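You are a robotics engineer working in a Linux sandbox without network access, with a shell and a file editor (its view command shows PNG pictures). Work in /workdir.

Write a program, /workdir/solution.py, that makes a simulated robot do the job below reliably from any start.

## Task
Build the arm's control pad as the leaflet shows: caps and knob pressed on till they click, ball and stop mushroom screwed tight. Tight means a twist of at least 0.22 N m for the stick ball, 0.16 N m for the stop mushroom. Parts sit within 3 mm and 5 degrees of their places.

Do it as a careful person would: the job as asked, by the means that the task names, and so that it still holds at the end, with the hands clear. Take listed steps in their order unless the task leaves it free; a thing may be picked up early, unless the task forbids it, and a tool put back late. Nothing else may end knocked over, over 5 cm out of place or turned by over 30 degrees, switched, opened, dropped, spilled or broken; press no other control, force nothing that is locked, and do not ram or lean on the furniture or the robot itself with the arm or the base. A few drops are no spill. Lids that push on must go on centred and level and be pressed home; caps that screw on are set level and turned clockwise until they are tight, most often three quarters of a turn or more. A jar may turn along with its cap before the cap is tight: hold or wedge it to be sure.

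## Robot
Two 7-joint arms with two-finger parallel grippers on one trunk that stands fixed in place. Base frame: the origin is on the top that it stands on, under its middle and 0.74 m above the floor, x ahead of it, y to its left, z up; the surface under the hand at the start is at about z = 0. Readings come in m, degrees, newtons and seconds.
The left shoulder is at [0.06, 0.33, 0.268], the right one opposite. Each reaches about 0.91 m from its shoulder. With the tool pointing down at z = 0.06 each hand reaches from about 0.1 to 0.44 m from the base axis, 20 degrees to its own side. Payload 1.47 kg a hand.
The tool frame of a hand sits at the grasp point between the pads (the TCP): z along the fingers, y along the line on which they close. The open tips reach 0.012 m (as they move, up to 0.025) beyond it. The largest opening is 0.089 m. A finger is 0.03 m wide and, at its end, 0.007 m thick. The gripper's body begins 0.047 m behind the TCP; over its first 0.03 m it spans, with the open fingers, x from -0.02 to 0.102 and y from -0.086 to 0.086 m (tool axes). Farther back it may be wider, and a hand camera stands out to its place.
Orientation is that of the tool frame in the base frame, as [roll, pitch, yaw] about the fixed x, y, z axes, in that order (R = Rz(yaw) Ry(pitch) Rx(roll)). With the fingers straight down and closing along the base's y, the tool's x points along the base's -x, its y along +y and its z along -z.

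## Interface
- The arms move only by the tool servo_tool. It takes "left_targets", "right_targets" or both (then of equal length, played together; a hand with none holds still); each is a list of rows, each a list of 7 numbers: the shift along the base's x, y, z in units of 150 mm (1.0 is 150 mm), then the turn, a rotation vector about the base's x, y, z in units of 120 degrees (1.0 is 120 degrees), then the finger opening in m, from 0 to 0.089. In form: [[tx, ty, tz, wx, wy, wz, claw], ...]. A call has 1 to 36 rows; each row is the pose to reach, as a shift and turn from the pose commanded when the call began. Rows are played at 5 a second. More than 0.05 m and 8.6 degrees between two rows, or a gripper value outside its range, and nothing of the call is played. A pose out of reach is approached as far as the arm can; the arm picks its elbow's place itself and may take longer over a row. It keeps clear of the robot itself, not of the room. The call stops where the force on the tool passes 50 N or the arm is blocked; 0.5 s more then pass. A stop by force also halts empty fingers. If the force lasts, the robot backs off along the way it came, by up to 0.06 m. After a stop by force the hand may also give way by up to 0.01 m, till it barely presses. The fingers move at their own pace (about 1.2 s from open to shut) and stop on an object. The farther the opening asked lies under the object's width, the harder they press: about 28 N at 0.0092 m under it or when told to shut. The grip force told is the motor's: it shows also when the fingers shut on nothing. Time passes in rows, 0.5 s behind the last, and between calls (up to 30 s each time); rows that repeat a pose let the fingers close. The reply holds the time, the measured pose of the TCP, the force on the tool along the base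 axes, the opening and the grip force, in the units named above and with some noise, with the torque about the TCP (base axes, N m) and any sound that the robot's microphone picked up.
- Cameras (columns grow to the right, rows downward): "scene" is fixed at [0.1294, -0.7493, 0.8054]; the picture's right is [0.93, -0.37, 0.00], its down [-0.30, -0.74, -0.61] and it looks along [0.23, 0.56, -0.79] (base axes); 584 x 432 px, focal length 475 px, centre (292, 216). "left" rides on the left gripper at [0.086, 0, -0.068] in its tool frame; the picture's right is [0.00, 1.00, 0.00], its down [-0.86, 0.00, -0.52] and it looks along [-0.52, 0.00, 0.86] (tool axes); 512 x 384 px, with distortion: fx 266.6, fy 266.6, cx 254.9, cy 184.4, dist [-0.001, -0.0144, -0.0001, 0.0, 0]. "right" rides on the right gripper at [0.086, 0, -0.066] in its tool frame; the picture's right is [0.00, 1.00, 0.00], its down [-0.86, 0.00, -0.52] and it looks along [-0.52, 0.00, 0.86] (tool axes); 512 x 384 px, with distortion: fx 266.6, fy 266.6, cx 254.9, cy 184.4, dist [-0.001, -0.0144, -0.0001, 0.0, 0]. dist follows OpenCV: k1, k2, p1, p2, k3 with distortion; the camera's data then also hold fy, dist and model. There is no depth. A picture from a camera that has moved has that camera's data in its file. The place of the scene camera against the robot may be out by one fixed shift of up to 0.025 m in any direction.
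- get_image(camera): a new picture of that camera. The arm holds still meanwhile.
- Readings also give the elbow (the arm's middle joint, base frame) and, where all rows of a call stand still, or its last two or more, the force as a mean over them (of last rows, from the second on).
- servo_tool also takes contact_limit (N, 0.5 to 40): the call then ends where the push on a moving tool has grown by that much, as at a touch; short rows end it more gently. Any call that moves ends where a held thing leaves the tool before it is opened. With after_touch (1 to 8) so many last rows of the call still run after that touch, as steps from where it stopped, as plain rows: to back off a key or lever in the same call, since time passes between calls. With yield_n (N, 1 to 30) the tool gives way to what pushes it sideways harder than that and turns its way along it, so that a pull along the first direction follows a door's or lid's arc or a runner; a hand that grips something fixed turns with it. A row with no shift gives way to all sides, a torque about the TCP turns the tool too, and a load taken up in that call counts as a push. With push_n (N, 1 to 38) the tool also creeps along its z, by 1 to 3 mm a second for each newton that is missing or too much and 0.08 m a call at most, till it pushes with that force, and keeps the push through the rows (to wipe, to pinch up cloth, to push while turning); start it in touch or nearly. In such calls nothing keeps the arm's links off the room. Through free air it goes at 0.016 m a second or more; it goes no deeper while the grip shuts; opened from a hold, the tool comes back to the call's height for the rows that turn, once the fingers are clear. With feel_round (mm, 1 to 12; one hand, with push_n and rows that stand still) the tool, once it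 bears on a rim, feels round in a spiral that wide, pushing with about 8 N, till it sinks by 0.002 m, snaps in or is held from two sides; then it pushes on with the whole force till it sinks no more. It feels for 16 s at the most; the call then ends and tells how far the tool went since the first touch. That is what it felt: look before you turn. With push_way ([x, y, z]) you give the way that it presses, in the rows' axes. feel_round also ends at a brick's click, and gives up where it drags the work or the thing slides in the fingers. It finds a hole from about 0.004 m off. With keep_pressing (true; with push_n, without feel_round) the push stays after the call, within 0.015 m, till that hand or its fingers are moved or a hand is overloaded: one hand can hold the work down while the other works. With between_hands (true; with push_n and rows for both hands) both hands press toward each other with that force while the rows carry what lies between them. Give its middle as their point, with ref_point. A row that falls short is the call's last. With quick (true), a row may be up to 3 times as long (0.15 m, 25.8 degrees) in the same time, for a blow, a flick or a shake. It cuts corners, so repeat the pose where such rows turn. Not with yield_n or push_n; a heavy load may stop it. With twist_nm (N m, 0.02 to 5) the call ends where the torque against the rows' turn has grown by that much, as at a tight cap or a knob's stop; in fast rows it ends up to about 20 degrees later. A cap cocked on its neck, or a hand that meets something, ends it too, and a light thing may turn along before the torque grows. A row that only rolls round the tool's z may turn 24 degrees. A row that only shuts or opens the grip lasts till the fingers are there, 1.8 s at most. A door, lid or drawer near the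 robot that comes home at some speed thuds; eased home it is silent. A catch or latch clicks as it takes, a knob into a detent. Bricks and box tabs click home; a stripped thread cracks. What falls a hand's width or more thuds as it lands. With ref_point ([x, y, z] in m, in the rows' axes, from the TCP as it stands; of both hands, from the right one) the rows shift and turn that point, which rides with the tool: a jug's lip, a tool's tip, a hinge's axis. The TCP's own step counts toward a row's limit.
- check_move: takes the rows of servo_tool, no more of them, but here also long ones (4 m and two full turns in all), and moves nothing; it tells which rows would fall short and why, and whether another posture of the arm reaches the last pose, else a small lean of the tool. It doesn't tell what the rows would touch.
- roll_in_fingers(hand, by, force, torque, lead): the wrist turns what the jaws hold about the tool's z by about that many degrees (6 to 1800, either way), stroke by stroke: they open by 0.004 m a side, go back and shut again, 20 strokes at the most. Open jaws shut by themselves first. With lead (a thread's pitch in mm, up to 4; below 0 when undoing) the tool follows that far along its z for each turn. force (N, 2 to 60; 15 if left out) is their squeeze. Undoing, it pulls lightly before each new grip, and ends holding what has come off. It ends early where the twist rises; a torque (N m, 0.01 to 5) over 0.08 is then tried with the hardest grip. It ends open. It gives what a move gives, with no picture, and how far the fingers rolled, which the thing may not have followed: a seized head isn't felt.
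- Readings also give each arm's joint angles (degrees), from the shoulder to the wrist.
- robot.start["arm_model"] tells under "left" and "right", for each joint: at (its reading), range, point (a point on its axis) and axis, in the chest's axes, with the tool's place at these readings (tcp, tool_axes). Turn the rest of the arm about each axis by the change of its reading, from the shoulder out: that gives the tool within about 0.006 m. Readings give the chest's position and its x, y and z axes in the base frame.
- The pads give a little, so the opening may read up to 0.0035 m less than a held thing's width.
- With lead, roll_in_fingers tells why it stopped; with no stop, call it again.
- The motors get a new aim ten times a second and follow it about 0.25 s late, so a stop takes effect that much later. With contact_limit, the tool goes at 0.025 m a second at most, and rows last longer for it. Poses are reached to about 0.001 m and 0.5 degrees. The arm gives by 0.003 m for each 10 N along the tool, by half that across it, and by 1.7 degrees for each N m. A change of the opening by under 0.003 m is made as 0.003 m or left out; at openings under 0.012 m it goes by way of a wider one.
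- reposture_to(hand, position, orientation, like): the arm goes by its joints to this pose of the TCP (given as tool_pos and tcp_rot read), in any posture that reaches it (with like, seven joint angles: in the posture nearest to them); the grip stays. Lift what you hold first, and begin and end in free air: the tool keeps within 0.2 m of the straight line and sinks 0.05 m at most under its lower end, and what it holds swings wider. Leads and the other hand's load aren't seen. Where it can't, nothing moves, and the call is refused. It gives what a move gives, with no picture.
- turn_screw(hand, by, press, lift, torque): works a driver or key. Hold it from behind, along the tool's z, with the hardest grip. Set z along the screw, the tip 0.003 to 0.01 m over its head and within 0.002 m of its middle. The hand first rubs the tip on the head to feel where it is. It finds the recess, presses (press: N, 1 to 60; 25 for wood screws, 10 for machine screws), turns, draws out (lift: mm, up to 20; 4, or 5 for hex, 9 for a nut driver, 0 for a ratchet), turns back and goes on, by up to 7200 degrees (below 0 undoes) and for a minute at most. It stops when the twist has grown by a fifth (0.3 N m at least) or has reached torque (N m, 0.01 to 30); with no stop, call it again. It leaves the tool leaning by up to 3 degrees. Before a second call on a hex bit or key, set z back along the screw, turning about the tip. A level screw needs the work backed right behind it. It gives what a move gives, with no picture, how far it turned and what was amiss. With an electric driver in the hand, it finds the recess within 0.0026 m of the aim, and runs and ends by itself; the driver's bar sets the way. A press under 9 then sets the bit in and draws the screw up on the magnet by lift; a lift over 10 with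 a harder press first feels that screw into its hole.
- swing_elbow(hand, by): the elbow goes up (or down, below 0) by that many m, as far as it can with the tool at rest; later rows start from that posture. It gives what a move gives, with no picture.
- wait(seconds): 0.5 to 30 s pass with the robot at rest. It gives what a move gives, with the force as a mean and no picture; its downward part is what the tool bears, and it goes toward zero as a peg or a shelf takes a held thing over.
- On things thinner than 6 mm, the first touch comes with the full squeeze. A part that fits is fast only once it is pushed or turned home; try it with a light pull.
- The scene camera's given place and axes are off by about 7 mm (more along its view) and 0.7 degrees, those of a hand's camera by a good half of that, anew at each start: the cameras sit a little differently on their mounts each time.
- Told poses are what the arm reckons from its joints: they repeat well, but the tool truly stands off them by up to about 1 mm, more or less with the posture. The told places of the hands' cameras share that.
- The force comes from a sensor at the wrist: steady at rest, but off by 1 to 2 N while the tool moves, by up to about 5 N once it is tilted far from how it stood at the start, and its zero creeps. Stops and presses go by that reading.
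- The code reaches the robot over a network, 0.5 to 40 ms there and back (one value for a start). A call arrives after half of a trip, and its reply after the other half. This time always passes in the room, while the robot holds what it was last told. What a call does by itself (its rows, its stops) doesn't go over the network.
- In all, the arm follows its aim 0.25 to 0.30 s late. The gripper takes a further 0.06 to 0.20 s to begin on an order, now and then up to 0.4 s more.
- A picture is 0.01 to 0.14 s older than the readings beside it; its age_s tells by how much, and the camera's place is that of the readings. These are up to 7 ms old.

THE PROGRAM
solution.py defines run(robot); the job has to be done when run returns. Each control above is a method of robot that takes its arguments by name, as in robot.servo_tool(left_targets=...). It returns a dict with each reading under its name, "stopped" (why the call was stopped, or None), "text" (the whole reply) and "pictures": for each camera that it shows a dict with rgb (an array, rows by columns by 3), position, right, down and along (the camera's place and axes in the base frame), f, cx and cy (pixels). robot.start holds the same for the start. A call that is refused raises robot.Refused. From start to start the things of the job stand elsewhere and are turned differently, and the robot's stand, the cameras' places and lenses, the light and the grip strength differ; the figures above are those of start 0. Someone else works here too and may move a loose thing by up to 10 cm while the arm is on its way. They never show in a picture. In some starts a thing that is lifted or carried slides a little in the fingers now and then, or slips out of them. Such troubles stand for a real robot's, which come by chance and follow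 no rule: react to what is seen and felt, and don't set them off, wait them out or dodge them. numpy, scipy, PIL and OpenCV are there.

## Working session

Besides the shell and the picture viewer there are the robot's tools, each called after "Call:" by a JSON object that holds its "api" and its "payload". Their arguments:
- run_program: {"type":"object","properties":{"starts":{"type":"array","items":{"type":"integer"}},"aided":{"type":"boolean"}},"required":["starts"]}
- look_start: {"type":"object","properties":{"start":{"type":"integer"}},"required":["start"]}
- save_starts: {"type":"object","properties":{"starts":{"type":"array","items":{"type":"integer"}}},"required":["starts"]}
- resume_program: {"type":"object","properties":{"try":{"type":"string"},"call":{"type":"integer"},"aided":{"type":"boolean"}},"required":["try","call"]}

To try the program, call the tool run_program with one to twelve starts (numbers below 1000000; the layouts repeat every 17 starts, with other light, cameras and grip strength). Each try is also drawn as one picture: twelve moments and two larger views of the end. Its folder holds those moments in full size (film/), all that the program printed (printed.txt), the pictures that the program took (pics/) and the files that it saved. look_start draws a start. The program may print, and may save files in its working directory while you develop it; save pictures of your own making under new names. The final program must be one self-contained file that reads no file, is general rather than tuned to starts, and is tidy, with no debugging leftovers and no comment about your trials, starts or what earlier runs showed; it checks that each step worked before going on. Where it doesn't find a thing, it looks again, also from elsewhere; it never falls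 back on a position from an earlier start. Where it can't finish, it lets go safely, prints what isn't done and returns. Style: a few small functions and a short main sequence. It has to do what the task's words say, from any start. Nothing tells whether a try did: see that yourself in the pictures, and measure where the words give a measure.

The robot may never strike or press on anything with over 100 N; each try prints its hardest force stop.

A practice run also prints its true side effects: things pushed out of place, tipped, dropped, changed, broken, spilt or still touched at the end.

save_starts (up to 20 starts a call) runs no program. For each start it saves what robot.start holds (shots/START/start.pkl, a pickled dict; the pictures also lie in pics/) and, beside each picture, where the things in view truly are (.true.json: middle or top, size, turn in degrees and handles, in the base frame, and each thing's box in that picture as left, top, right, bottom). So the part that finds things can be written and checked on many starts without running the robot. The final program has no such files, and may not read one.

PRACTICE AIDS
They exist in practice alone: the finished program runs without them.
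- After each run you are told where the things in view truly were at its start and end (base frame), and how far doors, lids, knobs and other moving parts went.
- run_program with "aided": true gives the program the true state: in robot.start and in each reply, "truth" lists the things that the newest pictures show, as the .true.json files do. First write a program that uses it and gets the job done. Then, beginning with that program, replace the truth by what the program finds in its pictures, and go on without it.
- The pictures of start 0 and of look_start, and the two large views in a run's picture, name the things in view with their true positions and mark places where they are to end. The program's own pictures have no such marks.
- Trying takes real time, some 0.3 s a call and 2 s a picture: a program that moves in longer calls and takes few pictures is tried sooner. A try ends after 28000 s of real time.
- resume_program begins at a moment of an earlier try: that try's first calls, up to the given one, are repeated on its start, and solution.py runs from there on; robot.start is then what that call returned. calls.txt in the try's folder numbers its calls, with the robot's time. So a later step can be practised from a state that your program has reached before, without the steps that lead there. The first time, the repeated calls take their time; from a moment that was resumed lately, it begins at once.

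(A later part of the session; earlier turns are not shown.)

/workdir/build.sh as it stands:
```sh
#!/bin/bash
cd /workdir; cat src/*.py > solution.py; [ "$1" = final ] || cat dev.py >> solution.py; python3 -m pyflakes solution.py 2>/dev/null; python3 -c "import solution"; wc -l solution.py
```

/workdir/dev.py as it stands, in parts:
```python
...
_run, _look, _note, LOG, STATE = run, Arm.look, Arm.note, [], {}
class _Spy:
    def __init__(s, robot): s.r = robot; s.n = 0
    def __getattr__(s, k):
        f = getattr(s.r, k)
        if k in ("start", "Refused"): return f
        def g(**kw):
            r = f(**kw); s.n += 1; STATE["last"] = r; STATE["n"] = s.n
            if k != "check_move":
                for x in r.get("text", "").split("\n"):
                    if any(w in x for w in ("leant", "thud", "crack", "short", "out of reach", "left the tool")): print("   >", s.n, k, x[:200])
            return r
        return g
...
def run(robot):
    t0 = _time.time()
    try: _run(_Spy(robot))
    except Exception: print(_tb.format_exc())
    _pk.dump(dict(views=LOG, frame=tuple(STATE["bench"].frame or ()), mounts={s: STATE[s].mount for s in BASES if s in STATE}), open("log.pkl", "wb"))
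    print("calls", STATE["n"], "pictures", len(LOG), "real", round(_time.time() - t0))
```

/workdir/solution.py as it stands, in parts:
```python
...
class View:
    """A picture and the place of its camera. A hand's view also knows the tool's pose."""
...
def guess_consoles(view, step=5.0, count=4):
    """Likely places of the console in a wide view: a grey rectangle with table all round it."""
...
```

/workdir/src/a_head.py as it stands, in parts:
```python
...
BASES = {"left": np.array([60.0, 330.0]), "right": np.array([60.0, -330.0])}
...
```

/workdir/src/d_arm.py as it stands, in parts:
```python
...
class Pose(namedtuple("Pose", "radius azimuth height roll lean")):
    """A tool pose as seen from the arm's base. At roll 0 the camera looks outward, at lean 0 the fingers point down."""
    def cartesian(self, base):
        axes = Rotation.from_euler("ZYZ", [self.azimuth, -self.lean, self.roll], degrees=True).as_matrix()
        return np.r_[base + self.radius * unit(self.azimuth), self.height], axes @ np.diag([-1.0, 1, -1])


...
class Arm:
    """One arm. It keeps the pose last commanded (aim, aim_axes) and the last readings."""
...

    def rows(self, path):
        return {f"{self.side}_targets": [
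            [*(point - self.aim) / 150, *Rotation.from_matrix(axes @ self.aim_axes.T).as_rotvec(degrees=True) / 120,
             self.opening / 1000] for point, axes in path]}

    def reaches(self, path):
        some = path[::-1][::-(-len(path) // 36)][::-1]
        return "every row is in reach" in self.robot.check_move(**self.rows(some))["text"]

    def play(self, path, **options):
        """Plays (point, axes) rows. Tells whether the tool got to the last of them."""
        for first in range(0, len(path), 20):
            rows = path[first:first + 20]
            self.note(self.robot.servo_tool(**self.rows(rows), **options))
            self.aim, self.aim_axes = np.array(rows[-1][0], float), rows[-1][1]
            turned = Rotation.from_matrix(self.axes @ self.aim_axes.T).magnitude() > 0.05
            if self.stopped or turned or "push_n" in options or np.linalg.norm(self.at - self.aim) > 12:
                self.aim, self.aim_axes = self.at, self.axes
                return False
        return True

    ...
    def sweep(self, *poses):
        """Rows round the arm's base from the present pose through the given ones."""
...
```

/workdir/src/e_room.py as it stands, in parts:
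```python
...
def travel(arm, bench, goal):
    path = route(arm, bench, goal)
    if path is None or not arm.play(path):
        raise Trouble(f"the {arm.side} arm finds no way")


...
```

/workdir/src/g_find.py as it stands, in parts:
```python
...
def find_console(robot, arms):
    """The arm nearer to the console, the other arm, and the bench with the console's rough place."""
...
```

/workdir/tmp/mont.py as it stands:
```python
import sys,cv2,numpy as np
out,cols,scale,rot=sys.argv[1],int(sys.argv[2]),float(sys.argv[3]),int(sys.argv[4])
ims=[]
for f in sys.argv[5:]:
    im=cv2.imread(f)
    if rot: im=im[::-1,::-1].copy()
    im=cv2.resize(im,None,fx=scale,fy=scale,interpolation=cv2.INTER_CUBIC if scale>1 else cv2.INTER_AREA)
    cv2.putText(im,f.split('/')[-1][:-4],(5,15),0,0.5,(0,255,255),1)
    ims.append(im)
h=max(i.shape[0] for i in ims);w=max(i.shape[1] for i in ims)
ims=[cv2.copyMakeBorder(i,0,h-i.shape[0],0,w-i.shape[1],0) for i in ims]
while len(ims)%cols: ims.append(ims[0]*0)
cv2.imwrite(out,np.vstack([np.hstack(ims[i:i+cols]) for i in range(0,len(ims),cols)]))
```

Call:
{"api": "run_program", "payload": {"starts": [0,5], "aided": true}}

```text
start 0: the program ran to its end; ended at 120 s after 134 calls; force stops 0; side effects: none; picture: runs/025_start0/film.png
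truly, at the start (base frame, m): pad console middle [0.352, -0.195, 0.04], turned -87.0 degrees; button ring middle [0.253, -0.518, 0.006], turned 93.0 degrees; button ring middle [0.171, -0.308, 0.006], turned -104.0 degrees; button ring middle [0.5, -0.157, 0.006], turned 84.0 degrees; button ring middle [0.479, -0.086, 0.006], turned -145.0 degrees; dust disc middle [0.507, 0.049, 0.006], turned 91.0 degrees; stick sleeve middle [0.211, -0.049, 0.011], turned 83.0 degrees; stop collar middle [0.427, -0.411, 0.006], turned -138.0 degrees; button cap middle [0.233, 0.052, 0.01], turned 47.0 degrees; button cap middle [0.17, -0.468, 0.01], turned -93.0 degrees; button cap middle [0.227, -0.259, 0.01], turned -99.0 degrees; button cap middle [0.485, -0.309, 0.01], turned 145.0 degrees; button cap middle [0.311, 0.167, 0.01], turned -78.0 degrees; stick ball middle [0.456, -0.498, 0.016], turned -130.0 degrees; stop mushroom middle [0.254, -0.422, 0.014], turned -144.0 degrees; speed knob middle [0.469, -0.012, 0.01], turned -110.0 degrees
truly, at the end (base frame, m): pad console middle [0.352, -0.195, 0.04], turned -87.0 degrees; button ring middle [0.253, -0.518, 0.006], turned 93.0 degrees; button ring middle [0.171, -0.308, 0.006], turned -104.0 degrees; button ring middle [0.15, -0.053, 0.006], turned -10.0 degrees; button ring middle [0.5, -0.157, 0.006], turned 84.0 degrees; button ring middle [0.479, -0.086, 0.006], turned -145.0 degrees; dust disc middle [0.507, 0.049, 0.006], turned 91.0 degrees; stick sleeve middle [0.211, -0.049, 0.011], turned 83.0 degrees; stop collar middle [0.427, -0.411, 0.006], turned -138.0 degrees; button cap middle [0.233, 0.052, 0.01], turned 47.0 degrees; button cap middle [0.17, -0.468, 0.01], turned -93.0 degrees; button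 cap middle [0.227, -0.259, 0.01], turned -99.0 degrees; button cap middle [0.485, -0.309, 0.01], turned 145.0 degrees; stick ball middle [0.456, -0.498, 0.016], turned -130.0 degrees; stop mushroom middle [0.254, -0.422, 0.014], turned -144.0 degrees; speed knob middle [0.469, -0.012, 0.01], turned -110.0 degrees
right Frame(x=np.float64(354.82221819588324), y=np.float64(-194.10234261302463), yaw=np.float64(-87.779643073741)) [312.7 118.  800.1] Pose(radius=np.float64(329.99999999999994), azimuth=np.float64(-40.00000000000001), height=np.float64(800.0), roll=np.float64(180.0), lean=np.float64(90.0))
Frame(x=np.float64(353.26731804765654), y=np.float64(-194.96465849236844), yaw=np.float64(-86.49004891695829)) [  -1.84  -37.33 -112.43   -0.25    0.49   -1.  ] [5, 5, 6, 6, 6, 5, 6, 6]
(-380, -50) 270 the right arm finds no way
Traceback (most recent call last):
  File "solution.py", line 483, in run
    try: _run(_Spy(robot))
         ~~~~^^^^^^^^^^^^^
  File "solution.py", line 450, in run
    travel(arm, bench, arm.pose_at(point, 40 if (bench.frame.yaw + 90 - bearing(point[:2] - arm.base)) % 360 < 180 else 320, 25))
    ~~~~~~^^^^^^^^^^^^^^^^^^^^^^^^^^^^^^^^^^^^^^^^^^^^^^^^^^^^^^^^^^^^^^^^^^^^^^^^^^^^^^^^^^^^^^^^^^^^^^^^^^^^^^^^^^^^^^^^^^^^^^^
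  File "solution.py", line 387, in travel
    raise Trouble(f"the {arm.side} arm finds no way")
<run_path>.Trouble: the right arm finds no way

calls 134 pictures 21 real 233

start 5: the program ran to its end; ended at 26 s after 66 calls; force stops 0; side effects: none; picture: runs/025_start5/film.png
truly, at the start (base frame, m): pad console middle [0.316, 0.163, 0.04], turned -134.0 degrees; button ring middle [0.357, 0.015, 0.006], turned -178.0 degrees; button ring middle [0.173, 0.303, 0.006], turned -51.0 degrees; button ring middle [0.516, 0.464, 0.006], turned 114.0 degrees; button ring middle [-0.088, 0.108, 0.006], turned -64.0 degrees; button ring middle [0.475, 0.133, 0.006], turned -3.0 degrees; dust disc middle [0.281, 0.397, 0.006], turned 60.0 degrees; stick sleeve middle [0.175, -0.083, 0.011], turned -137.0 degrees; stop collar middle [0.097, 0.166, 0.006], turned 140.0 degrees; button cap middle [0.24, 0.276, 0.01], turned -70.0 degrees; button cap middle [0.185, 0.204, 0.01], turned 62.0 degrees; button cap middle [0.125, 0.032, 0.01], turned 170.0 degrees; button cap middle [0.531, 0.283, 0.01], turned -61.0 degrees; stick ball middle [0.222, -0.06, 0.016], turned -146.0 degrees; stop mushroom middle [0.304, -0.053, 0.014], turned -34.0 degrees; speed knob middle [0.525, 0.349, 0.01], turned -79.0 degrees
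truly, at the end (base frame, m): pad console middle [0.316, 0.163, 0.04], turned -134.0 degrees; button ring middle [0.357, 0.015, 0.006], turned -178.0 degrees; button ring middle [0.173, 0.303, 0.006], turned -51.0 degrees; button ring middle [0.516, 0.464, 0.006], turned 114.0 degrees; button ring middle [-0.088, 0.108, 0.006], turned -64.0 degrees; button ring middle [0.475, 0.133, 0.006], turned -3.0 degrees; dust disc middle [0.281, 0.397, 0.006], turned 60.0 degrees; stick sleeve middle [0.175, -0.083, 0.011], turned -137.0 degrees; stop collar middle [0.097, 0.166, 0.006], turned 140.0 degrees; button cap middle [0.24, 0.276, 0.01], turned -70.0 degrees; button cap middle [0.185, 0.204, 0.01], turned 62.0 degrees; button cap middle [0.125, 0.032, 0.01], turned 170.0 degrees; button cap middle [0.068, 0.081, 0.01], turned 166.0 degrees; button cap middle [0.531, 0.283, 0.01], turned -61.0 degrees; stick ball middle [0.222, -0.06, 0.016], turned -146.0 degrees; stop mushroom middle [0.304, -0.053, 0.014], turned -34.0 degrees
left Frame(x=np.float64(317.5091364509285), y=np.float64(166.83339532940357), yaw=np.float64(-134.41224869213139)) [ 312.2 -118.2  800.8] Pose(radius=np.float64(329.99999999999994), azimuth=np.float64(40.00000000000001), height=np.float64(800.0), roll=np.float64(180.0), lean=np.float64(90.0))
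Traceback (most recent call last):
  File "solution.py", line 483, in run
    try: _run(_Spy(robot))
         ~~~~^^^^^^^^^^^^^
  File "solution.py", line 437, in run
    views = calibrate(arm, bench)
  File "solution.py", line 427, in calibrate
    travel(arm, bench, viewing(arm, bench.frame.to_base([0, -15, TOP]), height, roll))
    ~~~~~~^^^^^^^^^^^^^^^^^^^^^^^^^^^^^^^^^^^^^^^^^^^^^^^^^^^^^^^^^^^^^^^^^^^^^^^^^^^^
  File "solution.py", line 387, in travel
    raise Trouble(f"the {arm.side} arm finds no way")
<run_path>.Trouble: the left arm finds no way

calls 66 pictures 1 real 157
```

```bash
cd /workdir; python3 - <<'E'
s=open('dev.py').read()
s=s.replace('''r = f(**kw); s.n += 1;''','''t0 = _time.time(); r = f(**kw); TIMES[k] = TIMES.get(k, 0) + np.array([1, _time.time() - t0]); s.n += 1;''')
s=s.replace('''            if k != "check_move":
''','''            if k == "check_move":
                if "every row is in reach" not in r["text"]: print("   ?", s.n, len(list(kw.values())[0]), round(_time.time() - t0, 1), r["text"][:420])
            else:
''')
s=s.replace("class _Spy:","TIMES = {}\nclass _Spy:").replace('''round(_time.time() - t0))''','''round(_time.time() - t0), TIMES)''')
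open('dev.py','w').write(s)
E
./build.sh; cat runs/025_start5/calls.txt | awk '{print $4}' | sort | uniq -c;  ls runs/025_start0
```

```text
489 solution.py
     56 check_move
      5 get_image
      5 servo_tool
calls.txt
film
film.png
log.pkl
pics
printed.txt
solution.py
```

Call:
{"api": "run_program", "payload": {"starts": [5]}}

```text
start 5: the program ran to its end; ended at 27 s after 66 calls; force stops 0; side effects: none; picture: runs/026_start5/film.png
truly, at the start (base frame, m): pad console middle [0.316, 0.163, 0.04], turned -134.0 degrees; button ring middle [0.357, 0.015, 0.006], turned -178.0 degrees; button ring middle [0.173, 0.303, 0.006], turned -51.0 degrees; button ring middle [0.516, 0.464, 0.006], turned 114.0 degrees; button ring middle [-0.088, 0.108, 0.006], turned -64.0 degrees; button ring middle [0.475, 0.133, 0.006], turned -3.0 degrees; dust disc middle [0.281, 0.397, 0.006], turned 60.0 degrees; stick sleeve middle [0.175, -0.083, 0.011], turned -137.0 degrees; stop collar middle [0.097, 0.166, 0.006], turned 140.0 degrees; button cap middle [0.24, 0.276, 0.01], turned -70.0 degrees; button cap middle [0.185, 0.204, 0.01], turned 62.0 degrees; button cap middle [0.125, 0.032, 0.01], turned 170.0 degrees; button cap middle [0.531, 0.283, 0.01], turned -61.0 degrees; stick ball middle [0.222, -0.06, 0.016], turned -146.0 degrees; stop mushroom middle [0.304, -0.053, 0.014], turned -34.0 degrees; speed knob middle [0.525, 0.349, 0.01], turned -79.0 degrees
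truly, at the end (base frame, m): pad console middle [0.316, 0.163, 0.04], turned -134.0 degrees; button ring middle [0.357, 0.015, 0.006], turned -178.0 degrees; button ring middle [0.173, 0.303, 0.006], turned -51.0 degrees; button ring middle [0.516, 0.464, 0.006], turned 114.0 degrees; button ring middle [-0.088, 0.108, 0.006], turned -64.0 degrees; button ring middle [0.475, 0.133, 0.006], turned -3.0 degrees; dust disc middle [0.281, 0.397, 0.006], turned 60.0 degrees; stick sleeve middle [0.175, -0.083, 0.011], turned -137.0 degrees; stop collar middle [0.097, 0.166, 0.006], turned 140.0 degrees; button cap middle [0.24, 0.276, 0.01], turned -70.0 degrees; button cap middle [0.185, 0.204, 0.01], turned 62.0 degrees; button cap middle [0.125, 0.032, 0.01], turned 170.0 degrees; button cap middle [0.068, 0.081, 0.01], turned 166.0 degrees; button cap middle [0.531, 0.283, 0.01], turned -61.0 degrees; stick ball middle [0.222, -0.06, 0.016], turned -146.0 degrees; stop mushroom middle [0.304, -0.053, 0.014], turned -34.0 degrees
pose)
   ? 52 20 2.3 left hand would fall short: row 12, 13, 14, 15, 16, 17, 18, 19, 20 (row 12: the arm would meet the robot's body; short by 0.008 m and 123.0 degrees; another posture of the arm reaches the last pose)
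   ? 53 21 2.4 left hand would fall short: row 13, 14, 18, 19, 20, 21 (row 13: the arm would meet the robot's body; short by 0.004 m and 28.0 degrees; another posture of the arm reaches the last pose)
left Frame(x=np.float64(317.6076759273584), y=np.float64(166.88632115932435), yaw=np.float64(-134.43346326238006)) [ 312.9 -118.2  800.3] Pose(radius=np.float64(329.99999999999994), azimuth=np.float64(40.00000000000001), height=np.float64(800.0), roll=np.float64(180.0), lean=np.float64(90.0))
   ? 61 29 2.0 left hand would fall short: row 26 (row 26: the arm would meet the robot's body; short by 0.0 m and 8.0 degrees; another posture of the arm reaches the last pose)
   ? 62 30 2.0 left hand would fall short: row 27, 28 (row 27: the arm would meet the robot's body; short by 0.0 m and 8.0 degrees; another posture of the arm reaches the last pose)
   ? 63 29 2.0 left hand would fall short: row 26 (row 26: the arm would meet the robot's body; short by 0.0 m and 9.0 degrees; another posture of the arm reaches the last pose)
   ? 64 29 2.0 left hand would fall short: row 26, 27 (row 26: the arm would meet the robot's body; short by 0.0 m and 8.0 degrees; another posture of the arm reaches the last pose)
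   ? 65 32 2.1 left hand would fall short: row 27, 28 (row 27: the arm would meet the robot's body; short by 0.0 m and 11.0 degrees; another posture of the arm reaches the last pose)
   ? 66 32 2.2 left hand would fall short: row 27, 28 (row 27: the arm would meet the robot's body; short by 0.0 m and 11.0 degrees; another posture of the arm reaches the last pose)
Traceback (most recent call last):
  File "solution.py", line 486, in run
    try: _run(_Spy(robot))
         ~~~~^^^^^^^^^^^^^
  File "solution.py", line 437, in run
    views = calibrate(arm, bench)
  File "solution.py", line 427, in calibrate
    travel(arm, bench, viewing(arm, bench.frame.to_base([0, -15, TOP]), height, roll))
    ~~~~~~^^^^^^^^^^^^^^^^^^^^^^^^^^^^^^^^^^^^^^^^^^^^^^^^^^^^^^^^^^^^^^^^^^^^^^^^^^^^
  File "solution.py", line 387, in travel
    raise Trouble(f"the {arm.side} arm finds no way")
<run_path>.Trouble: the left arm finds no way

calls 66 pictures 1 real 157 {'get_image': array([5. , 8.6]), 'check_move': array([ 56. , 124.6]), 'servo_tool': array([ 5.  , 12.54])}
```

```bash
cd /workdir; cut -c1-250 runs/026_start5/printed.txt | head -24; python3 - <<'E'
import pickle,numpy as np
from solution import *
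d=pickle.load(open('shots/5/start.pkl','rb')); print(guess_consoles(View(d['pictures']['scene'])))
E
python3 tmp/mont.py tmp/b.png 3 1 0 runs/026_start5/pics/0[0-9][1-9]_*.png runs/026_start5/pics/0[1-9]0_*.png
```

```text
   ? 5 31 1.9 left hand would fall short: row 24, 25, 26, 27, 28, 29, 30, 31 (row 24: the arm would meet the robot's body; short by 0.006 m and 140.0 degrees; another posture of the arm reaches the last pose)
   ? 6 36 2.5 left hand would fall short: row 25, 26, 27, 28, 29, 30, 31, 32, 33, 34, 35, 36 (row 25: the arm would meet the robot's body; short by 0.007 m and 103.0 degrees; another posture of the arm reaches the last pose)
   ? 7 31 2.0 left hand would fall short: row 24, 25, 26, 27, 28, 29, 30, 31 (row 24: the arm would meet the robot's body; short by 0.006 m and 140.0 degrees; another posture of the arm reaches the last pose)
   ? 8 36 2.5 left hand would fall short: row 25, 26, 27, 28, 29, 30, 31, 32, 33, 34, 35, 36 (row 25: the arm would meet the robot's body; short by 0.007 m and 103.0 degrees; another posture of the arm reaches the last pose)
   ? 9 32 2.0 left hand would fall short: row 24, 25, 26, 27, 28, 29, 30, 31, 32 (row 24: the arm would meet the robot's body; short by 0.006 m and 138.0 degrees; another posture of the arm reaches the last pose)
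   ? 10 19 2.2 left hand would fall short: row 13, 14, 18 (row 13: the arm would meet the robot's body; short by 0.004 m and 30.0 degrees; another posture of the arm reaches the last pose)
   ? 11 29 1.5 left hand would fall short: row 25, 26, 27, 28, 29 (row 25: joint 7 at its end (1 is at the shoulder); short by 0.01 m and 168.0 degrees; another posture of the arm reaches the last pose)
   ? 12 20 2.7 left hand would fall short: row 13, 14, 15, 16, 17, 18, 19, 20 (row 13: the arm would meet the robot's body; short by 0.02 m and 137.0 degrees; another posture of the arm reaches the last pose)
   ? 13 29 1.7 left hand would fall short: row 25, 26, 27, 28, 29 (row 25: joint 7 at its end (1 is at the shoulder); short by 0.01 m and 168.0 degrees; another posture of the arm reaches the last pose)
   ? 14 20 2.7 left hand would fall short: row 13, 14, 15, 16, 17, 18, 19, 20 (row 13: the arm would meet the robot's body; short by 0.02 m and 137.0 degrees; another posture of the arm reaches the last pose)
   ? 15 30 1.6 left hand would fall short: row 25, 26, 27, 28, 29, 30 (row 25: joint 7 at its end (1 is at the shoulder); short by 0.011 m and 171.0 degrees; another posture of the arm reaches the last pose)
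   ? 16 21 2.9 left hand would fall short: row 13, 14, 16, 17, 18, 19, 20, 21 (row 13: the arm would meet the robot's body; short by 0.005 m and 33.0 degrees; another posture of the arm reaches the last pose)
   ? 17 30 2.1 left hand would fall short: row 25, 26, 27, 28, 29, 30 (row 25: the arm would meet the robot's body; short by 0.005 m and 130.0 degrees; another posture of the arm reaches the last pose)
   ? 18 34 2.7 left hand would fall short: row 25, 26, 27, 28, 29, 30, 31, 32, 33, 34 (row 25: the arm would meet the robot's body; short by 0.011 m and 139.0 degrees; another posture of the arm reaches the last pose)
   ? 19 30 2.0 left hand would fall short: row 25, 26, 27, 28, 29, 30 (row 25: the arm would meet the robot's body; short by 0.005 m and 130.0 degrees; another posture of the arm reaches the last pose)
   ? 20 34 2.9 left hand would fall short: row 25, 26, 27, 28, 29, 30, 31, 32, 33, 34 (row 25: the arm would meet the robot's body; short by 0.011 m and 139.0 degrees; another posture of the arm reaches the last pose)
   ? 21 31 2.0 left hand would fall short: row 25, 26, 27, 28, 29, 30, 31 (row 25: the arm would meet the robot's body; short by 0.005 m and 128.0 degrees; another posture of the arm reaches the last pose)
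   ? 22 35 2.4 left hand would fall short: row 25, 26, 31, 32, 33, 34, 35 (row 25: the arm would meet the robot's body; short by 0.002 m and 24.0 degrees; another posture of the arm reaches the last pose)
   ? 23 29 1.9 left hand would fall short: row 25, 26, 27, 28, 29 (row 25: joint 7 at its end (1 is at the shoulder); short by 0.011 m and 167.0 degrees; another posture of the arm reaches the last pose)
   ? 24 20 2.3 left hand would fall short: row 13, 14, 15, 16, 17, 18, 19, 20 (row 13: the arm would meet the robot's body; short by 0.017 m and 106.0 degrees; another posture of the arm reaches the last pose)
   ? 25 29 1.7 left hand would fall short: row 25, 26, 27, 28, 29 (row 25: joint 7 at its end (1 is at the shoulder); short by 0.011 m and 167.0 degrees; another posture of the arm reaches the last pose)
   ? 26 20 2.9 left hand would fall short: row 13, 14, 15, 16, 17, 18, 19, 20 (row 13: the arm would meet the robot's body; short by 0.017 m and 106.0 degrees; another posture of the arm reaches the last pose)
   ? 27 30 1.7 left hand would fall short: row 25, 26, 27, 28, 29, 30 (row 25: joint 7 at its end (1 is at the shoulder); short by 0.011 m and 170.0 degrees; another posture of the arm reaches the last pose)
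   ? 28 20 2.7 left hand would fall short: row 13, 15, 16, 17, 18, 19, 20 (row 13: the arm would meet the robot's body; short by 0.001 m and 9.0 degrees; another posture of the arm reaches the last pose)
[Frame(x=np.float64(267.01121699311517), y=np.float64(107.53074860260288), yaw=-136), Frame(x=np.float64(579.4913824565539), y=np.float64(19.588399071382263), yaw=-148), Frame(x=np.float64(304.7372055837117), y=np.float64(141.60254037844385), yaw=-120), Frame(x=np.float64(301.09171458958855), y=np.float64(152.42368457104604), yaw=-164)][ WARN:0@0.059] global loadsave.cpp:275 findDecoder imread_('runs/026_start5/pics/0[1-9]0_*.png'): can't open/read file: check file path/integrity
Traceback (most recent call last):
  File "/workdir/tmp/mont.py", line 7, in <module>
    im=cv2.resize(im,None,fx=scale,fy=scale,interpolation=cv2.INTER_CUBIC if scale>1 else cv2.INTER_AREA)
cv2.error: OpenCV(4.12.0) /io/opencv/modules/imgproc/src/resize.cpp:4208: error: (-215:Assertion failed) !ssize.empty() in function 'resize'
```

View /workdir/tmp/b.png

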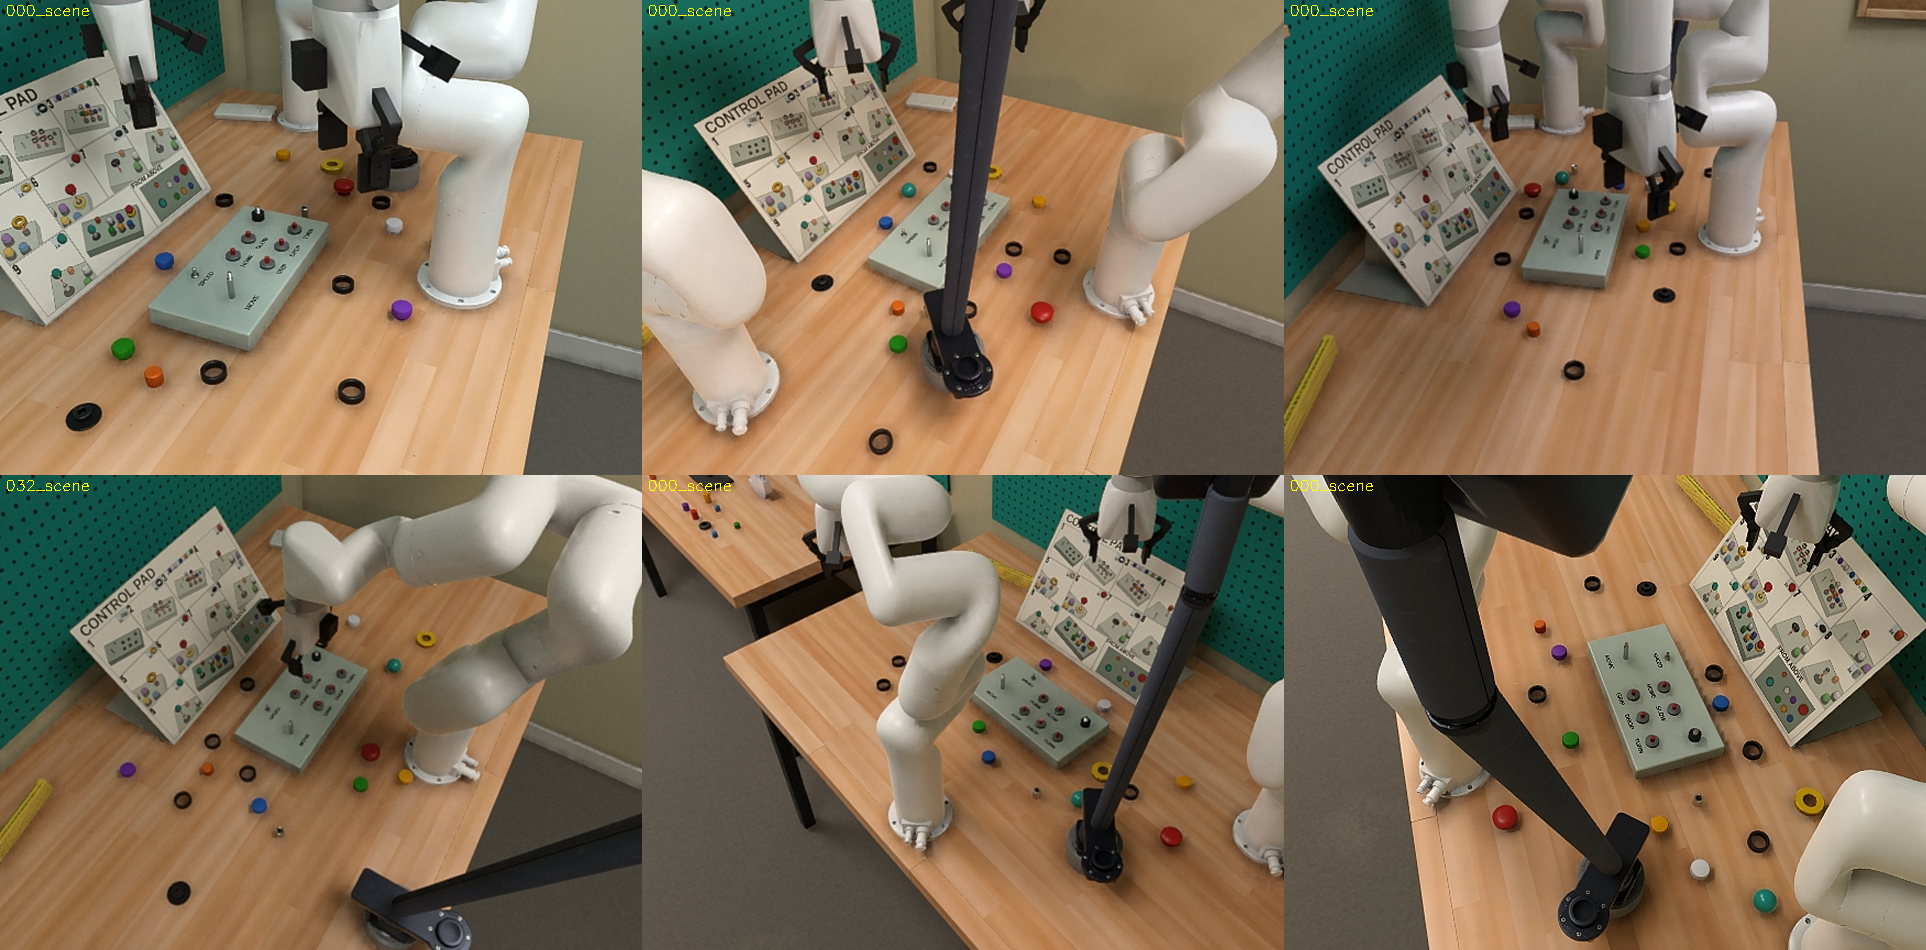

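```bash
cd /workdir; python3 - <<'E'
s=open('src/d_arm.py').read()
old=s[s.index("    def rows(self, path):"):s.index("    def reaches")]
new='''    def rows(self, path):
        rows, last = [], np.zeros(3)
        for point, axes in path:
            turn = Rotation.from_matrix(axes @ self.aim_axes.T).as_rotvec(degrees=True)
            other_way = turn * (1 - 360 / max(np.linalg.norm(turn), 1))
            last = min(turn, other_way, key=lambda vector: np.linalg.norm(vector - last) + 999 * (vector @ vector > 1e5))
            rows.append([*(point - self.aim) / 150, *last / 120, self.opening / 1000])
        return {f"{self.side}_targets": rows}

'''
new='''    def rows(self, path):
        rows, last = [], np.zeros(3)
        for point, axes in path:
            turn = Rotation.from_matrix(axes @ self.aim_axes.T).as_rotvec(degrees=True)
            if np.linalg.norm(turn - last) > 180:
                turn *= 1 - 360 / max(np.linalg.norm(turn), 1)
            rows.append([*(point - self.aim) / 150, *turn / 120, self.opening / 1000])
            last = turn
        return {f"{self.side}_targets": rows}

'''
s=s.replace(old,new).replace("range(0, len(path), 20)","range(0, len(path), 36)").replace("first + 20]","first + 36]")
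open('src/d_arm.py','w').write(s)
E
./build.sh
```

```text
494 solution.py
```

Call:
{"api": "run_program", "payload": {"starts": [5,16], "aided": true}}

```text
start 5: the program ran to its end; ended at 109 s after 89 calls; force stops 0; side effects: none; picture: runs/027_start5/film.png
truly, at the start (base frame, m): pad console middle [0.316, 0.163, 0.04], turned -134.0 degrees; button ring middle [0.357, 0.015, 0.006], turned -178.0 degrees; button ring middle [0.173, 0.303, 0.006], turned -51.0 degrees; button ring middle [0.516, 0.464, 0.006], turned 114.0 degrees; button ring middle [-0.088, 0.108, 0.006], turned -64.0 degrees; button ring middle [0.475, 0.133, 0.006], turned -3.0 degrees; dust disc middle [0.281, 0.397, 0.006], turned 60.0 degrees; stick sleeve middle [0.175, -0.083, 0.011], turned -137.0 degrees; stop collar middle [0.097, 0.166, 0.006], turned 140.0 degrees; button cap middle [0.24, 0.276, 0.01], turned -70.0 degrees; button cap middle [0.185, 0.204, 0.01], turned 62.0 degrees; button cap middle [0.125, 0.032, 0.01], turned 170.0 degrees; button cap middle [0.531, 0.283, 0.01], turned -61.0 degrees; stick ball middle [0.222, -0.06, 0.016], turned -146.0 degrees; stop mushroom middle [0.304, -0.053, 0.014], turned -34.0 degrees; speed knob middle [0.525, 0.349, 0.01], turned -79.0 degrees
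truly, at the end (base frame, m): pad console middle [0.316, 0.163, 0.04], turned -134.0 degrees; button ring middle [0.357, 0.015, 0.006], turned -178.0 degrees; button ring middle [0.173, 0.303, 0.006], turned -51.0 degrees; button ring middle [0.516, 0.464, 0.006], turned 114.0 degrees; button ring middle [-0.088, 0.108, 0.006], turned -64.0 degrees; button ring middle [0.475, 0.133, 0.006], turned -3.0 degrees; dust disc middle [0.281, 0.397, 0.006], turned 60.0 degrees; stick sleeve middle [0.175, -0.083, 0.011], turned -137.0 degrees; stop collar middle [0.097, 0.166, 0.006], turned 140.0 degrees; button cap middle [0.24, 0.276, 0.01], turned -70.0 degrees; button cap middle [0.185, 0.204, 0.01], turned 62.0 degrees; button cap middle [0.125, 0.032, 0.01], turned 170.0 degrees; button cap middle [0.068, 0.081, 0.01], turned 166.0 degrees; button cap middle [0.531, 0.283, 0.01], turned -61.0 degrees; stick ball middle [0.222, -0.06, 0.016], turned -146.0 degrees; stop mushroom middle [0.304, -0.053, 0.014], turned -34.0 degrees
sture of the arm reaches the last pose)
   ? 69 23 0.7 left hand would fall short: row 21, 22, 23 (row 21: the arm would meet the robot's body; short by 0.038 m and 0.0 degrees; another posture of the arm reaches the last pose)
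   ? 70 22 0.7 left hand would fall short: row 1 (row 1: the arm would meet the robot's body; short by 0.007 m and 0.0 degrees; another posture of the arm reaches the last pose)
   ? 71 27 0.8 left hand would fall short: row 1 (row 1: the arm would meet the robot's body; short by 0.007 m and 0.0 degrees; another posture of the arm reaches the last pose)
(330, -50) 180 the left arm finds no way
   ? 72 26 0.7 left hand would fall short: row 17, 18, 19, 20, 21, 22, 23, 24, 25, 26 (row 17: the arm would meet the robot's body; short by 0.007 m and 6.0 degrees; no clear posture reaches the last pose from here; it does with the tool turned by [1.0, 15.0, 0.0] degrees about the base axes)
   ? 73 28 0.8 left hand would fall short: row 19, 20, 21, 22, 23, 24, 25, 26, 27, 28 (row 19: the arm would meet the robot's body; short by 0.005 m and 2.0 degrees; no clear posture reaches the last pose from here; it does with the tool turned by [1.0, 15.0, 0.0] degrees about the base axes)
   ? 74 28 0.8 left hand would fall short: row 28 (row 28: the arm would meet the robot's body; short by 0.018 m and 2.0 degrees; no clear posture reaches the last pose from here; it does with the tool turned by [1.0, 15.0, 0.0] degrees about the base axes)
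   ? 75 30 0.9 left hand would fall short: row 22, 23, 24, 25, 26, 27, 28, 29, 30 (row 22: the arm would meet the robot's body; short by 0.013 m and 7.0 degrees; no clear posture reaches the last pose from here; it does with the tool turned by [1.0, 15.0, 0.0] degrees about the base axes)
   ? 76 32 0.9 left hand would fall short: row 1, 29, 30, 31, 32 (row 1: the arm would meet the robot's body; short by 0.007 m and 0.0 degrees; no clear posture reaches the last pose from here; it does with the tool turned by [1.0, 15.0, 0.0] degrees about the base axes)
   ? 77 34 1.0 left hand would fall short: row 1, 27, 28, 29, 30, 31, 32, 33, 34 (row 1: the arm would meet the robot's body; short by 0.007 m and 0.0 degrees; no clear posture reaches the last pose from here; it does with the tool turned by [1.0, 15.0, 0.0] degrees about the base axes)
(330, -50) 90 the left arm finds no way
calls 89 pictures 18 real 145 {'get_image': array([20.  , 28.61]), 'check_move': array([31.  , 16.23]), 'servo_tool': array([38. , 91.3])}

start 16: the program ran to its end; ended at 94 s after 86 calls; force stops 0; side effects: none; picture: runs/027_start16/film.png
truly, at the start (base frame, m): pad console middle [0.292, -0.063, 0.04], turned -46.0 degrees; button ring middle [0.536, -0.096, 0.006], turned 50.0 degrees; button ring middle [0.215, -0.187, 0.006], turned -85.0 degrees; button ring middle [0.097, -0.054, 0.006], turned -72.0 degrees; button ring middle [0.167, -0.269, 0.006], turned 33.0 degrees; button ring middle [-0.092, 0.132, 0.006], turned 51.0 degrees; dust disc middle [0.24, 0.185, 0.006], turned 42.0 degrees; stop collar middle [0.47, -0.23, 0.006], turned -120.0 degrees; button cap middle [0.058, 0.077, 0.01], turned 18.0 degrees; button cap middle [0.331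, -0.29, 0.01], turned 110.0 degrees; button cap middle [0.362, 0.042, 0.01], turned 124.0 degrees; button cap middle [0.483, -0.141, 0.01], turned 117.0 degrees; button cap middle [0.161, -0.146, 0.01], turned 119.0 degrees; stick ball middle [0.451, -0.026, 0.016], turned -53.0 degrees; stop mushroom middle [0.046, -0.173, 0.014], turned 16.0 degrees; speed knob middle [0.133, 0.062, 0.01], turned -91.0 degrees
truly, at the end (base frame, m): pad console middle [0.292, -0.063, 0.04], turned -46.0 degrees; button ring middle [0.536, -0.096, 0.006], turned 50.0 degrees; button ring middle [0.215, -0.187, 0.006], turned -85.0 degrees; button ring middle [0.097, -0.054, 0.006], turned -72.0 degrees; button ring middle [0.167, -0.269, 0.006], turned 33.0 degrees; button ring middle [-0.092, 0.132, 0.006], turned 51.0 degrees; dust disc middle [0.24, 0.185, 0.006], turned 42.0 degrees; stop collar middle [0.47, -0.23, 0.006], turned -120.0 degrees; button cap middle [0.058, 0.077, 0.01], turned 18.0 degrees; button cap middle [0.331, -0.29, 0.01], turned 110.0 degrees; button cap middle [0.362, 0.042, 0.01], turned 124.0 degrees; button cap middle [0.483, -0.141, 0.01], turned 117.0 degrees; button cap middle [0.161, -0.146, 0.01], turned 119.0 degrees; stick ball middle [0.451, -0.026, 0.016], turned -53.0 degrees; stop mushroom middle [0.046, -0.173, 0.014], turned 16.0 degrees; speed knob middle [0.133, 0.062, 0.01], turned -91.0 degrees
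0) 270 the right arm finds no way
   ? 56 25 1.2 right hand would fall short: row 19, 20, 21, 22, 23, 24, 25 (row 19: the arm would meet the robot's body; short by 0.023 m and 0.0 degrees; no clear posture reaches the last pose from here)
   ? 57 19 0.9 right hand would fall short: row 8, 9, 10, 11, 12, 13, 14, 15, 16, 17, 18, 19 (row 8: the arm would meet the other arm; short by 0.005 m and 3.0 degrees; no clear posture reaches the last pose from here)
   ? 58 27 1.3 right hand would fall short: row 21, 22, 23, 24, 25, 26, 27 (row 21: the arm would meet the robot's body; short by 0.02 m and 0.0 degrees; no clear posture reaches the last pose from here)
   ? 59 23 1.0 right hand would fall short: row 13, 14, 15, 16, 17, 18, 19, 20, 21, 22, 23 (row 13: the arm would meet the other arm; short by 0.015 m and 8.0 degrees; no clear posture reaches the last pose from here)
   ? 60 31 1.4 right hand would fall short: row 23, 24, 25, 26, 27, 28, 29, 30, 31 (row 23: the arm would meet the robot's body; short by 0.005 m and 0.0 degrees; no clear posture reaches the last pose from here)
(-380, -50) 180 the right arm finds no way
   ? 61 7 0.5 right hand would fall short: row 4, 5, 6, 7 (row 4: the arm would meet the other arm; short by 0.038 m and 4.0 degrees; no clear posture reaches the last pose from here)
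   ? 62 29 1.3 right hand would fall short: row 20, 21, 22, 23, 24, 25, 26, 27, 28, 29 (row 20: the arm would meet the robot's body; short by 0.023 m and 7.0 degrees; no clear posture reaches the last pose from here)
   ? 63 9 0.6 right hand would fall short: row 6, 7, 8, 9 (row 6: the arm would meet the other arm; short by 0.02 m and 2.0 degrees; no clear posture reaches the last pose from here)
   ? 64 31 1.4 right hand would fall short: row 22, 23, 24, 25, 26, 27, 28, 29, 30, 31 (row 22: the arm would meet the robot's body; short by 0.022 m and 6.0 degrees; no clear posture reaches the last pose from here)
   ? 65 13 0.7 right hand would fall short: row 9, 10, 11, 12, 13 (row 9: the arm would meet the other arm; short by 0.014 m and 1.0 degrees; no clear posture reaches the last pose from here)
   ? 66 35 1.4 right hand would fall short: row 32, 33, 34, 35 (row 32: the arm would meet the other arm; short by 0.022 m and 6.0 degrees; no clear posture reaches the last pose from here)
(-380, -50) 90 the right arm finds no way
calls 86 pictures 16 real 141 {'get_image': array([18.  , 25.95]), 'check_move': array([34.  , 28.09]), 'servo_tool': array([34. , 77.6])}
```

```bash
cd /workdir; for s in 5 16; do sed -e 's/hand would fall short: row [0-9, ]*//' -e 's/np.float64//g' runs/027_start$s/printed.txt | cut -c1-170; done
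```

```text
left Frame(x=(322.3990530752103), y=(163.04279712023538), yaw=(-134.33979896958988)) [ 312.4 -117.8  800.5] Pose(radius=(329.99999999999994), azimuth=(40.00000000000001),
Frame(x=(317.4163782426455), y=(161.58729742060063), yaw=(-134.2686990181806)) [  1.18 -38.3  -97.89  -0.09   0.54   0.21] [6, 5, 7, 6, 7, 6, 6, 7]
   ? 66 16 0.7 left (row 5: the arm would meet the robot's body; short by 0.018 m and 6.0 degrees; another posture of the arm reaches the last pose)
   ? 67 21 0.6 left (row 18: the arm would meet the robot's body; short by 0.004 m and 0.0 degrees; another posture of the arm reaches the last pose)
   ? 68 18 0.8 left (row 7: the arm would meet the robot's body; short by 0.007 m and 3.0 degrees; another posture of the arm reaches the last pose)
   ? 69 23 0.7 left (row 21: the arm would meet the robot's body; short by 0.038 m and 0.0 degrees; another posture of the arm reaches the last pose)
   ? 70 22 0.7 left (row 1: the arm would meet the robot's body; short by 0.007 m and 0.0 degrees; another posture of the arm reaches the last pose)
   ? 71 27 0.8 left (row 1: the arm would meet the robot's body; short by 0.007 m and 0.0 degrees; another posture of the arm reaches the last pose)
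(330, -50) 180 the left arm finds no way
   ? 72 26 0.7 left (row 17: the arm would meet the robot's body; short by 0.007 m and 6.0 degrees; no clear posture reaches the last pose from here; it does with the too
   ? 73 28 0.8 left (row 19: the arm would meet the robot's body; short by 0.005 m and 2.0 degrees; no clear posture reaches the last pose from here; it does with the too
   ? 74 28 0.8 left (row 28: the arm would meet the robot's body; short by 0.018 m and 2.0 degrees; no clear posture reaches the last pose from here; it does with the too
   ? 75 30 0.9 left (row 22: the arm would meet the robot's body; short by 0.013 m and 7.0 degrees; no clear posture reaches the last pose from here; it does with the too
   ? 76 32 0.9 left (row 1: the arm would meet the robot's body; short by 0.007 m and 0.0 degrees; no clear posture reaches the last pose from here; it does with the tool
   ? 77 34 1.0 left (row 1: the arm would meet the robot's body; short by 0.007 m and 0.0 degrees; no clear posture reaches the last pose from here; it does with the tool
(330, -50) 90 the left arm finds no way
calls 89 pictures 18 real 145 {'get_image': array([20.  , 28.61]), 'check_move': array([31.  , 16.23]), 'servo_tool': array([38. , 91.3])}
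right Frame(x=(293.10984326289355), y=(-63.21510339573299), yaw=(-46.57096488992054)) [312.2 118.3 800. ] Pose(radius=(329.99999999999994), azimuth=(-40.00000000000001), 
Frame(x=(293.1077145220407), y=(-62.89939213104451), yaw=(-46.17707790857614)) [  -0.61  -36.74 -109.81    0.19    0.2    -0.57] [6, 5, 6, 6, 7, 6, 6, 7]
   ? 50 28 2.0 right (row 8: the arm would meet the other arm; short by 0.006 m and 4.0 degrees; no clear posture reaches the last pose from here; it does with the tool t
   ? 51 30 1.5 right (row 19: the arm would meet the robot's body; short by 0.015 m and 4.0 degrees; no clear posture reaches the last pose from here; it does with the to
   ? 52 30 2.3 right (row 10: the arm would meet the other arm; short by 0.01 m and 9.0 degrees; no clear posture reaches the last pose from here; it does with the tool t
   ? 53 32 1.4 right (row 21: the arm would meet the robot's body; short by 0.008 m and 2.0 degrees; no clear posture reaches the last pose from here; it does with the to
   ? 54 34 1.5 right (row 18: the arm would meet the other arm; short by 0.01 m and 9.0 degrees; no clear posture reaches the last pose from here; it does with the tool t
   ? 55 36 1.8 right (row 27: the arm would meet the robot's body; short by 0.006 m and 2.0 degrees; no clear posture reaches the last pose from here; it does with the to
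(-380, -50) 270 the right arm finds no way
   ? 56 25 1.2 right (row 19: the arm would meet the robot's body; short by 0.023 m and 0.0 degrees; no clear posture reaches the last pose from here)
   ? 57 19 0.9 right (row 8: the arm would meet the other arm; short by 0.005 m and 3.0 degrees; no clear posture reaches the last pose from here)
   ? 58 27 1.3 right (row 21: the arm would meet the robot's body; short by 0.02 m and 0.0 degrees; no clear posture reaches the last pose from here)
   ? 59 23 1.0 right (row 13: the arm would meet the other arm; short by 0.015 m and 8.0 degrees; no clear posture reaches the last pose from here)
   ? 60 31 1.4 right (row 23: the arm would meet the robot's body; short by 0.005 m and 0.0 degrees; no clear posture reaches the last pose from here)
(-380, -50) 180 the right arm finds no way
   ? 61 7 0.5 right (row 4: the arm would meet the other arm; short by 0.038 m and 4.0 degrees; no clear posture reaches the last pose from here)
   ? 62 29 1.3 right (row 20: the arm would meet the robot's body; short by 0.023 m and 7.0 degrees; no clear posture reaches the last pose from here)
   ? 63 9 0.6 right (row 6: the arm would meet the other arm; short by 0.02 m and 2.0 degrees; no clear posture reaches the last pose from here)
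   ? 64 31 1.4 right (row 22: the arm would meet the robot's body; short by 0.022 m and 6.0 degrees; no clear posture reaches the last pose from here)
   ? 65 13 0.7 right (row 9: the arm would meet the other arm; short by 0.014 m and 1.0 degrees; no clear posture reaches the last pose from here)
   ? 66 35 1.4 right (row 32: the arm would meet the other arm; short by 0.022 m and 6.0 degrees; no clear posture reaches the last pose from here)
(-380, -50) 90 the right arm finds no way
calls 86 pictures 16 real 141 {'get_image': array([18.  , 25.95]), 'check_move': array([34.  , 28.09]), 'servo_tool': array([34. , 77.6])}
```

View /workdir/runs/027_start16/film.png

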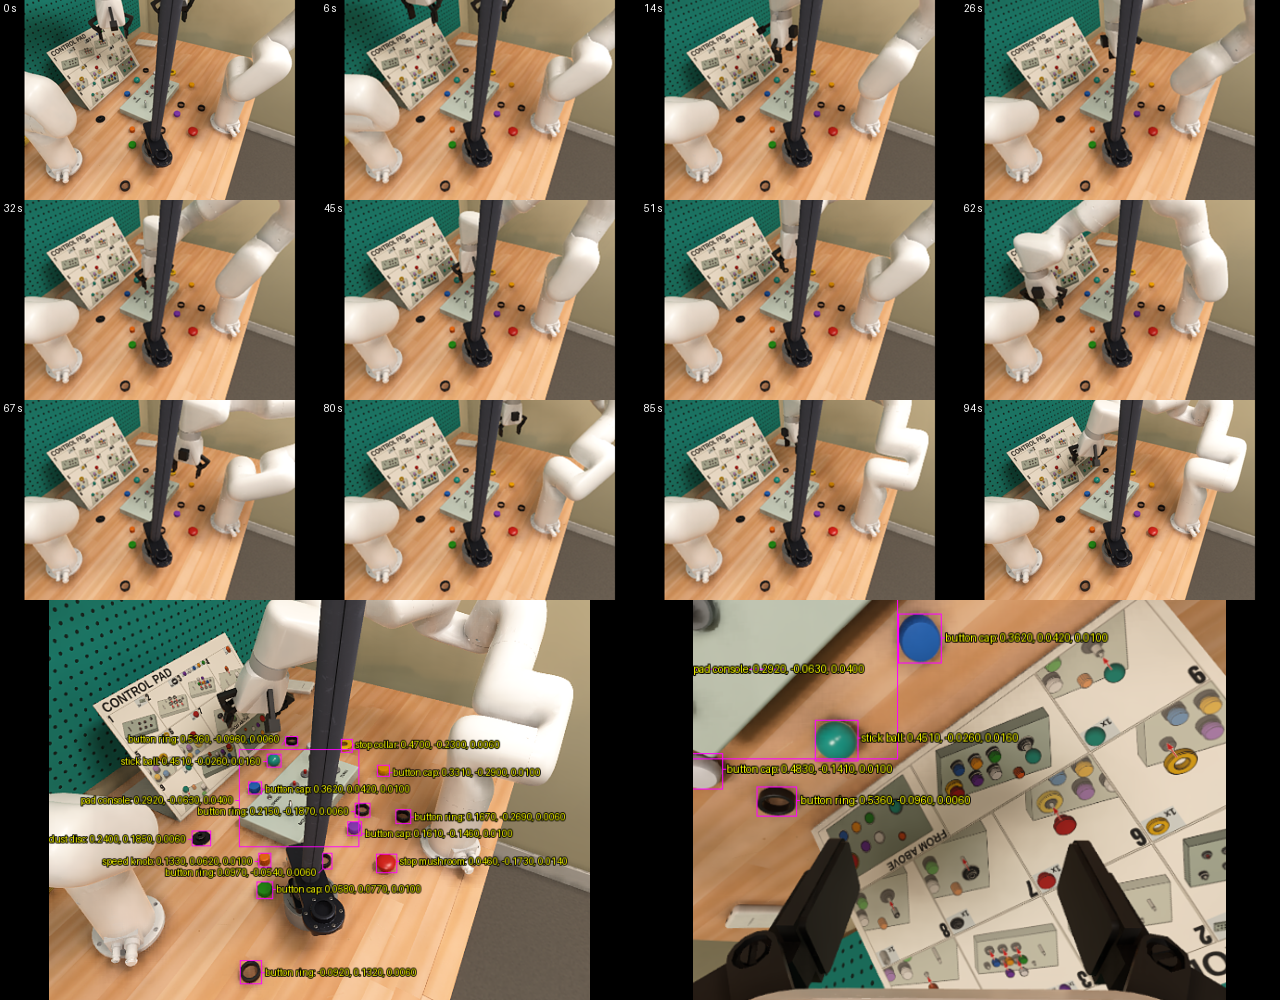

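```bash
cd /workdir; cp src/z_main.py tmp/z_survey.py; cat > src/z_main.py <<'E'


def run(robot):
    import re
    arm, helper, bench = find_console(robot, [Arm(robot, side) for side in BASES])
    def first_bad(path):
        t = robot.r.check_move(**arm.rows(path))["text"]
        return 0 if "every row" in t else int(re.search(r"row (\d+)", t).group(1))
    s = -np.sign(arm.base[1])
    for z in (140, 260):
        for roll in (45, 90, 135, 180, 225, 270, 315):
            travel(arm, bench, Pose(240, s * 50, z, roll, 0))
            print("pass", z, roll, [(r, lean, first_bad(arm.sweep(Pose(r, s * 50, z, roll, lean), Pose(r, s * 135, z, roll, lean)))) for r, lean in ((165, -10), (185, 0), (205, 0), (225, 0))])
    for roll in (45, 110, 180, 250, 315):
        for r in (270, 335, 400, 480):
            travel(arm, bench, Pose(r, s * 50, 140, roll, 0))
            out = []
            for z in (140, 30):
                path = [Pose(r, s * 50, (140 * (3 - k) + z * k) / 3, roll, 0).cartesian(arm.base) for k in (1, 2, 3)] + [Pose(r, s * a, z, roll, 0).cartesian(arm.base) for a in np.arange(52, 112, 2)]
                b = first_bad(path); out.append(52 + 2 * (b - 4) if b else None)
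            print("first blocked azimuth", roll, r, out)
E
./build.sh
```

```text
494 solution.py
```

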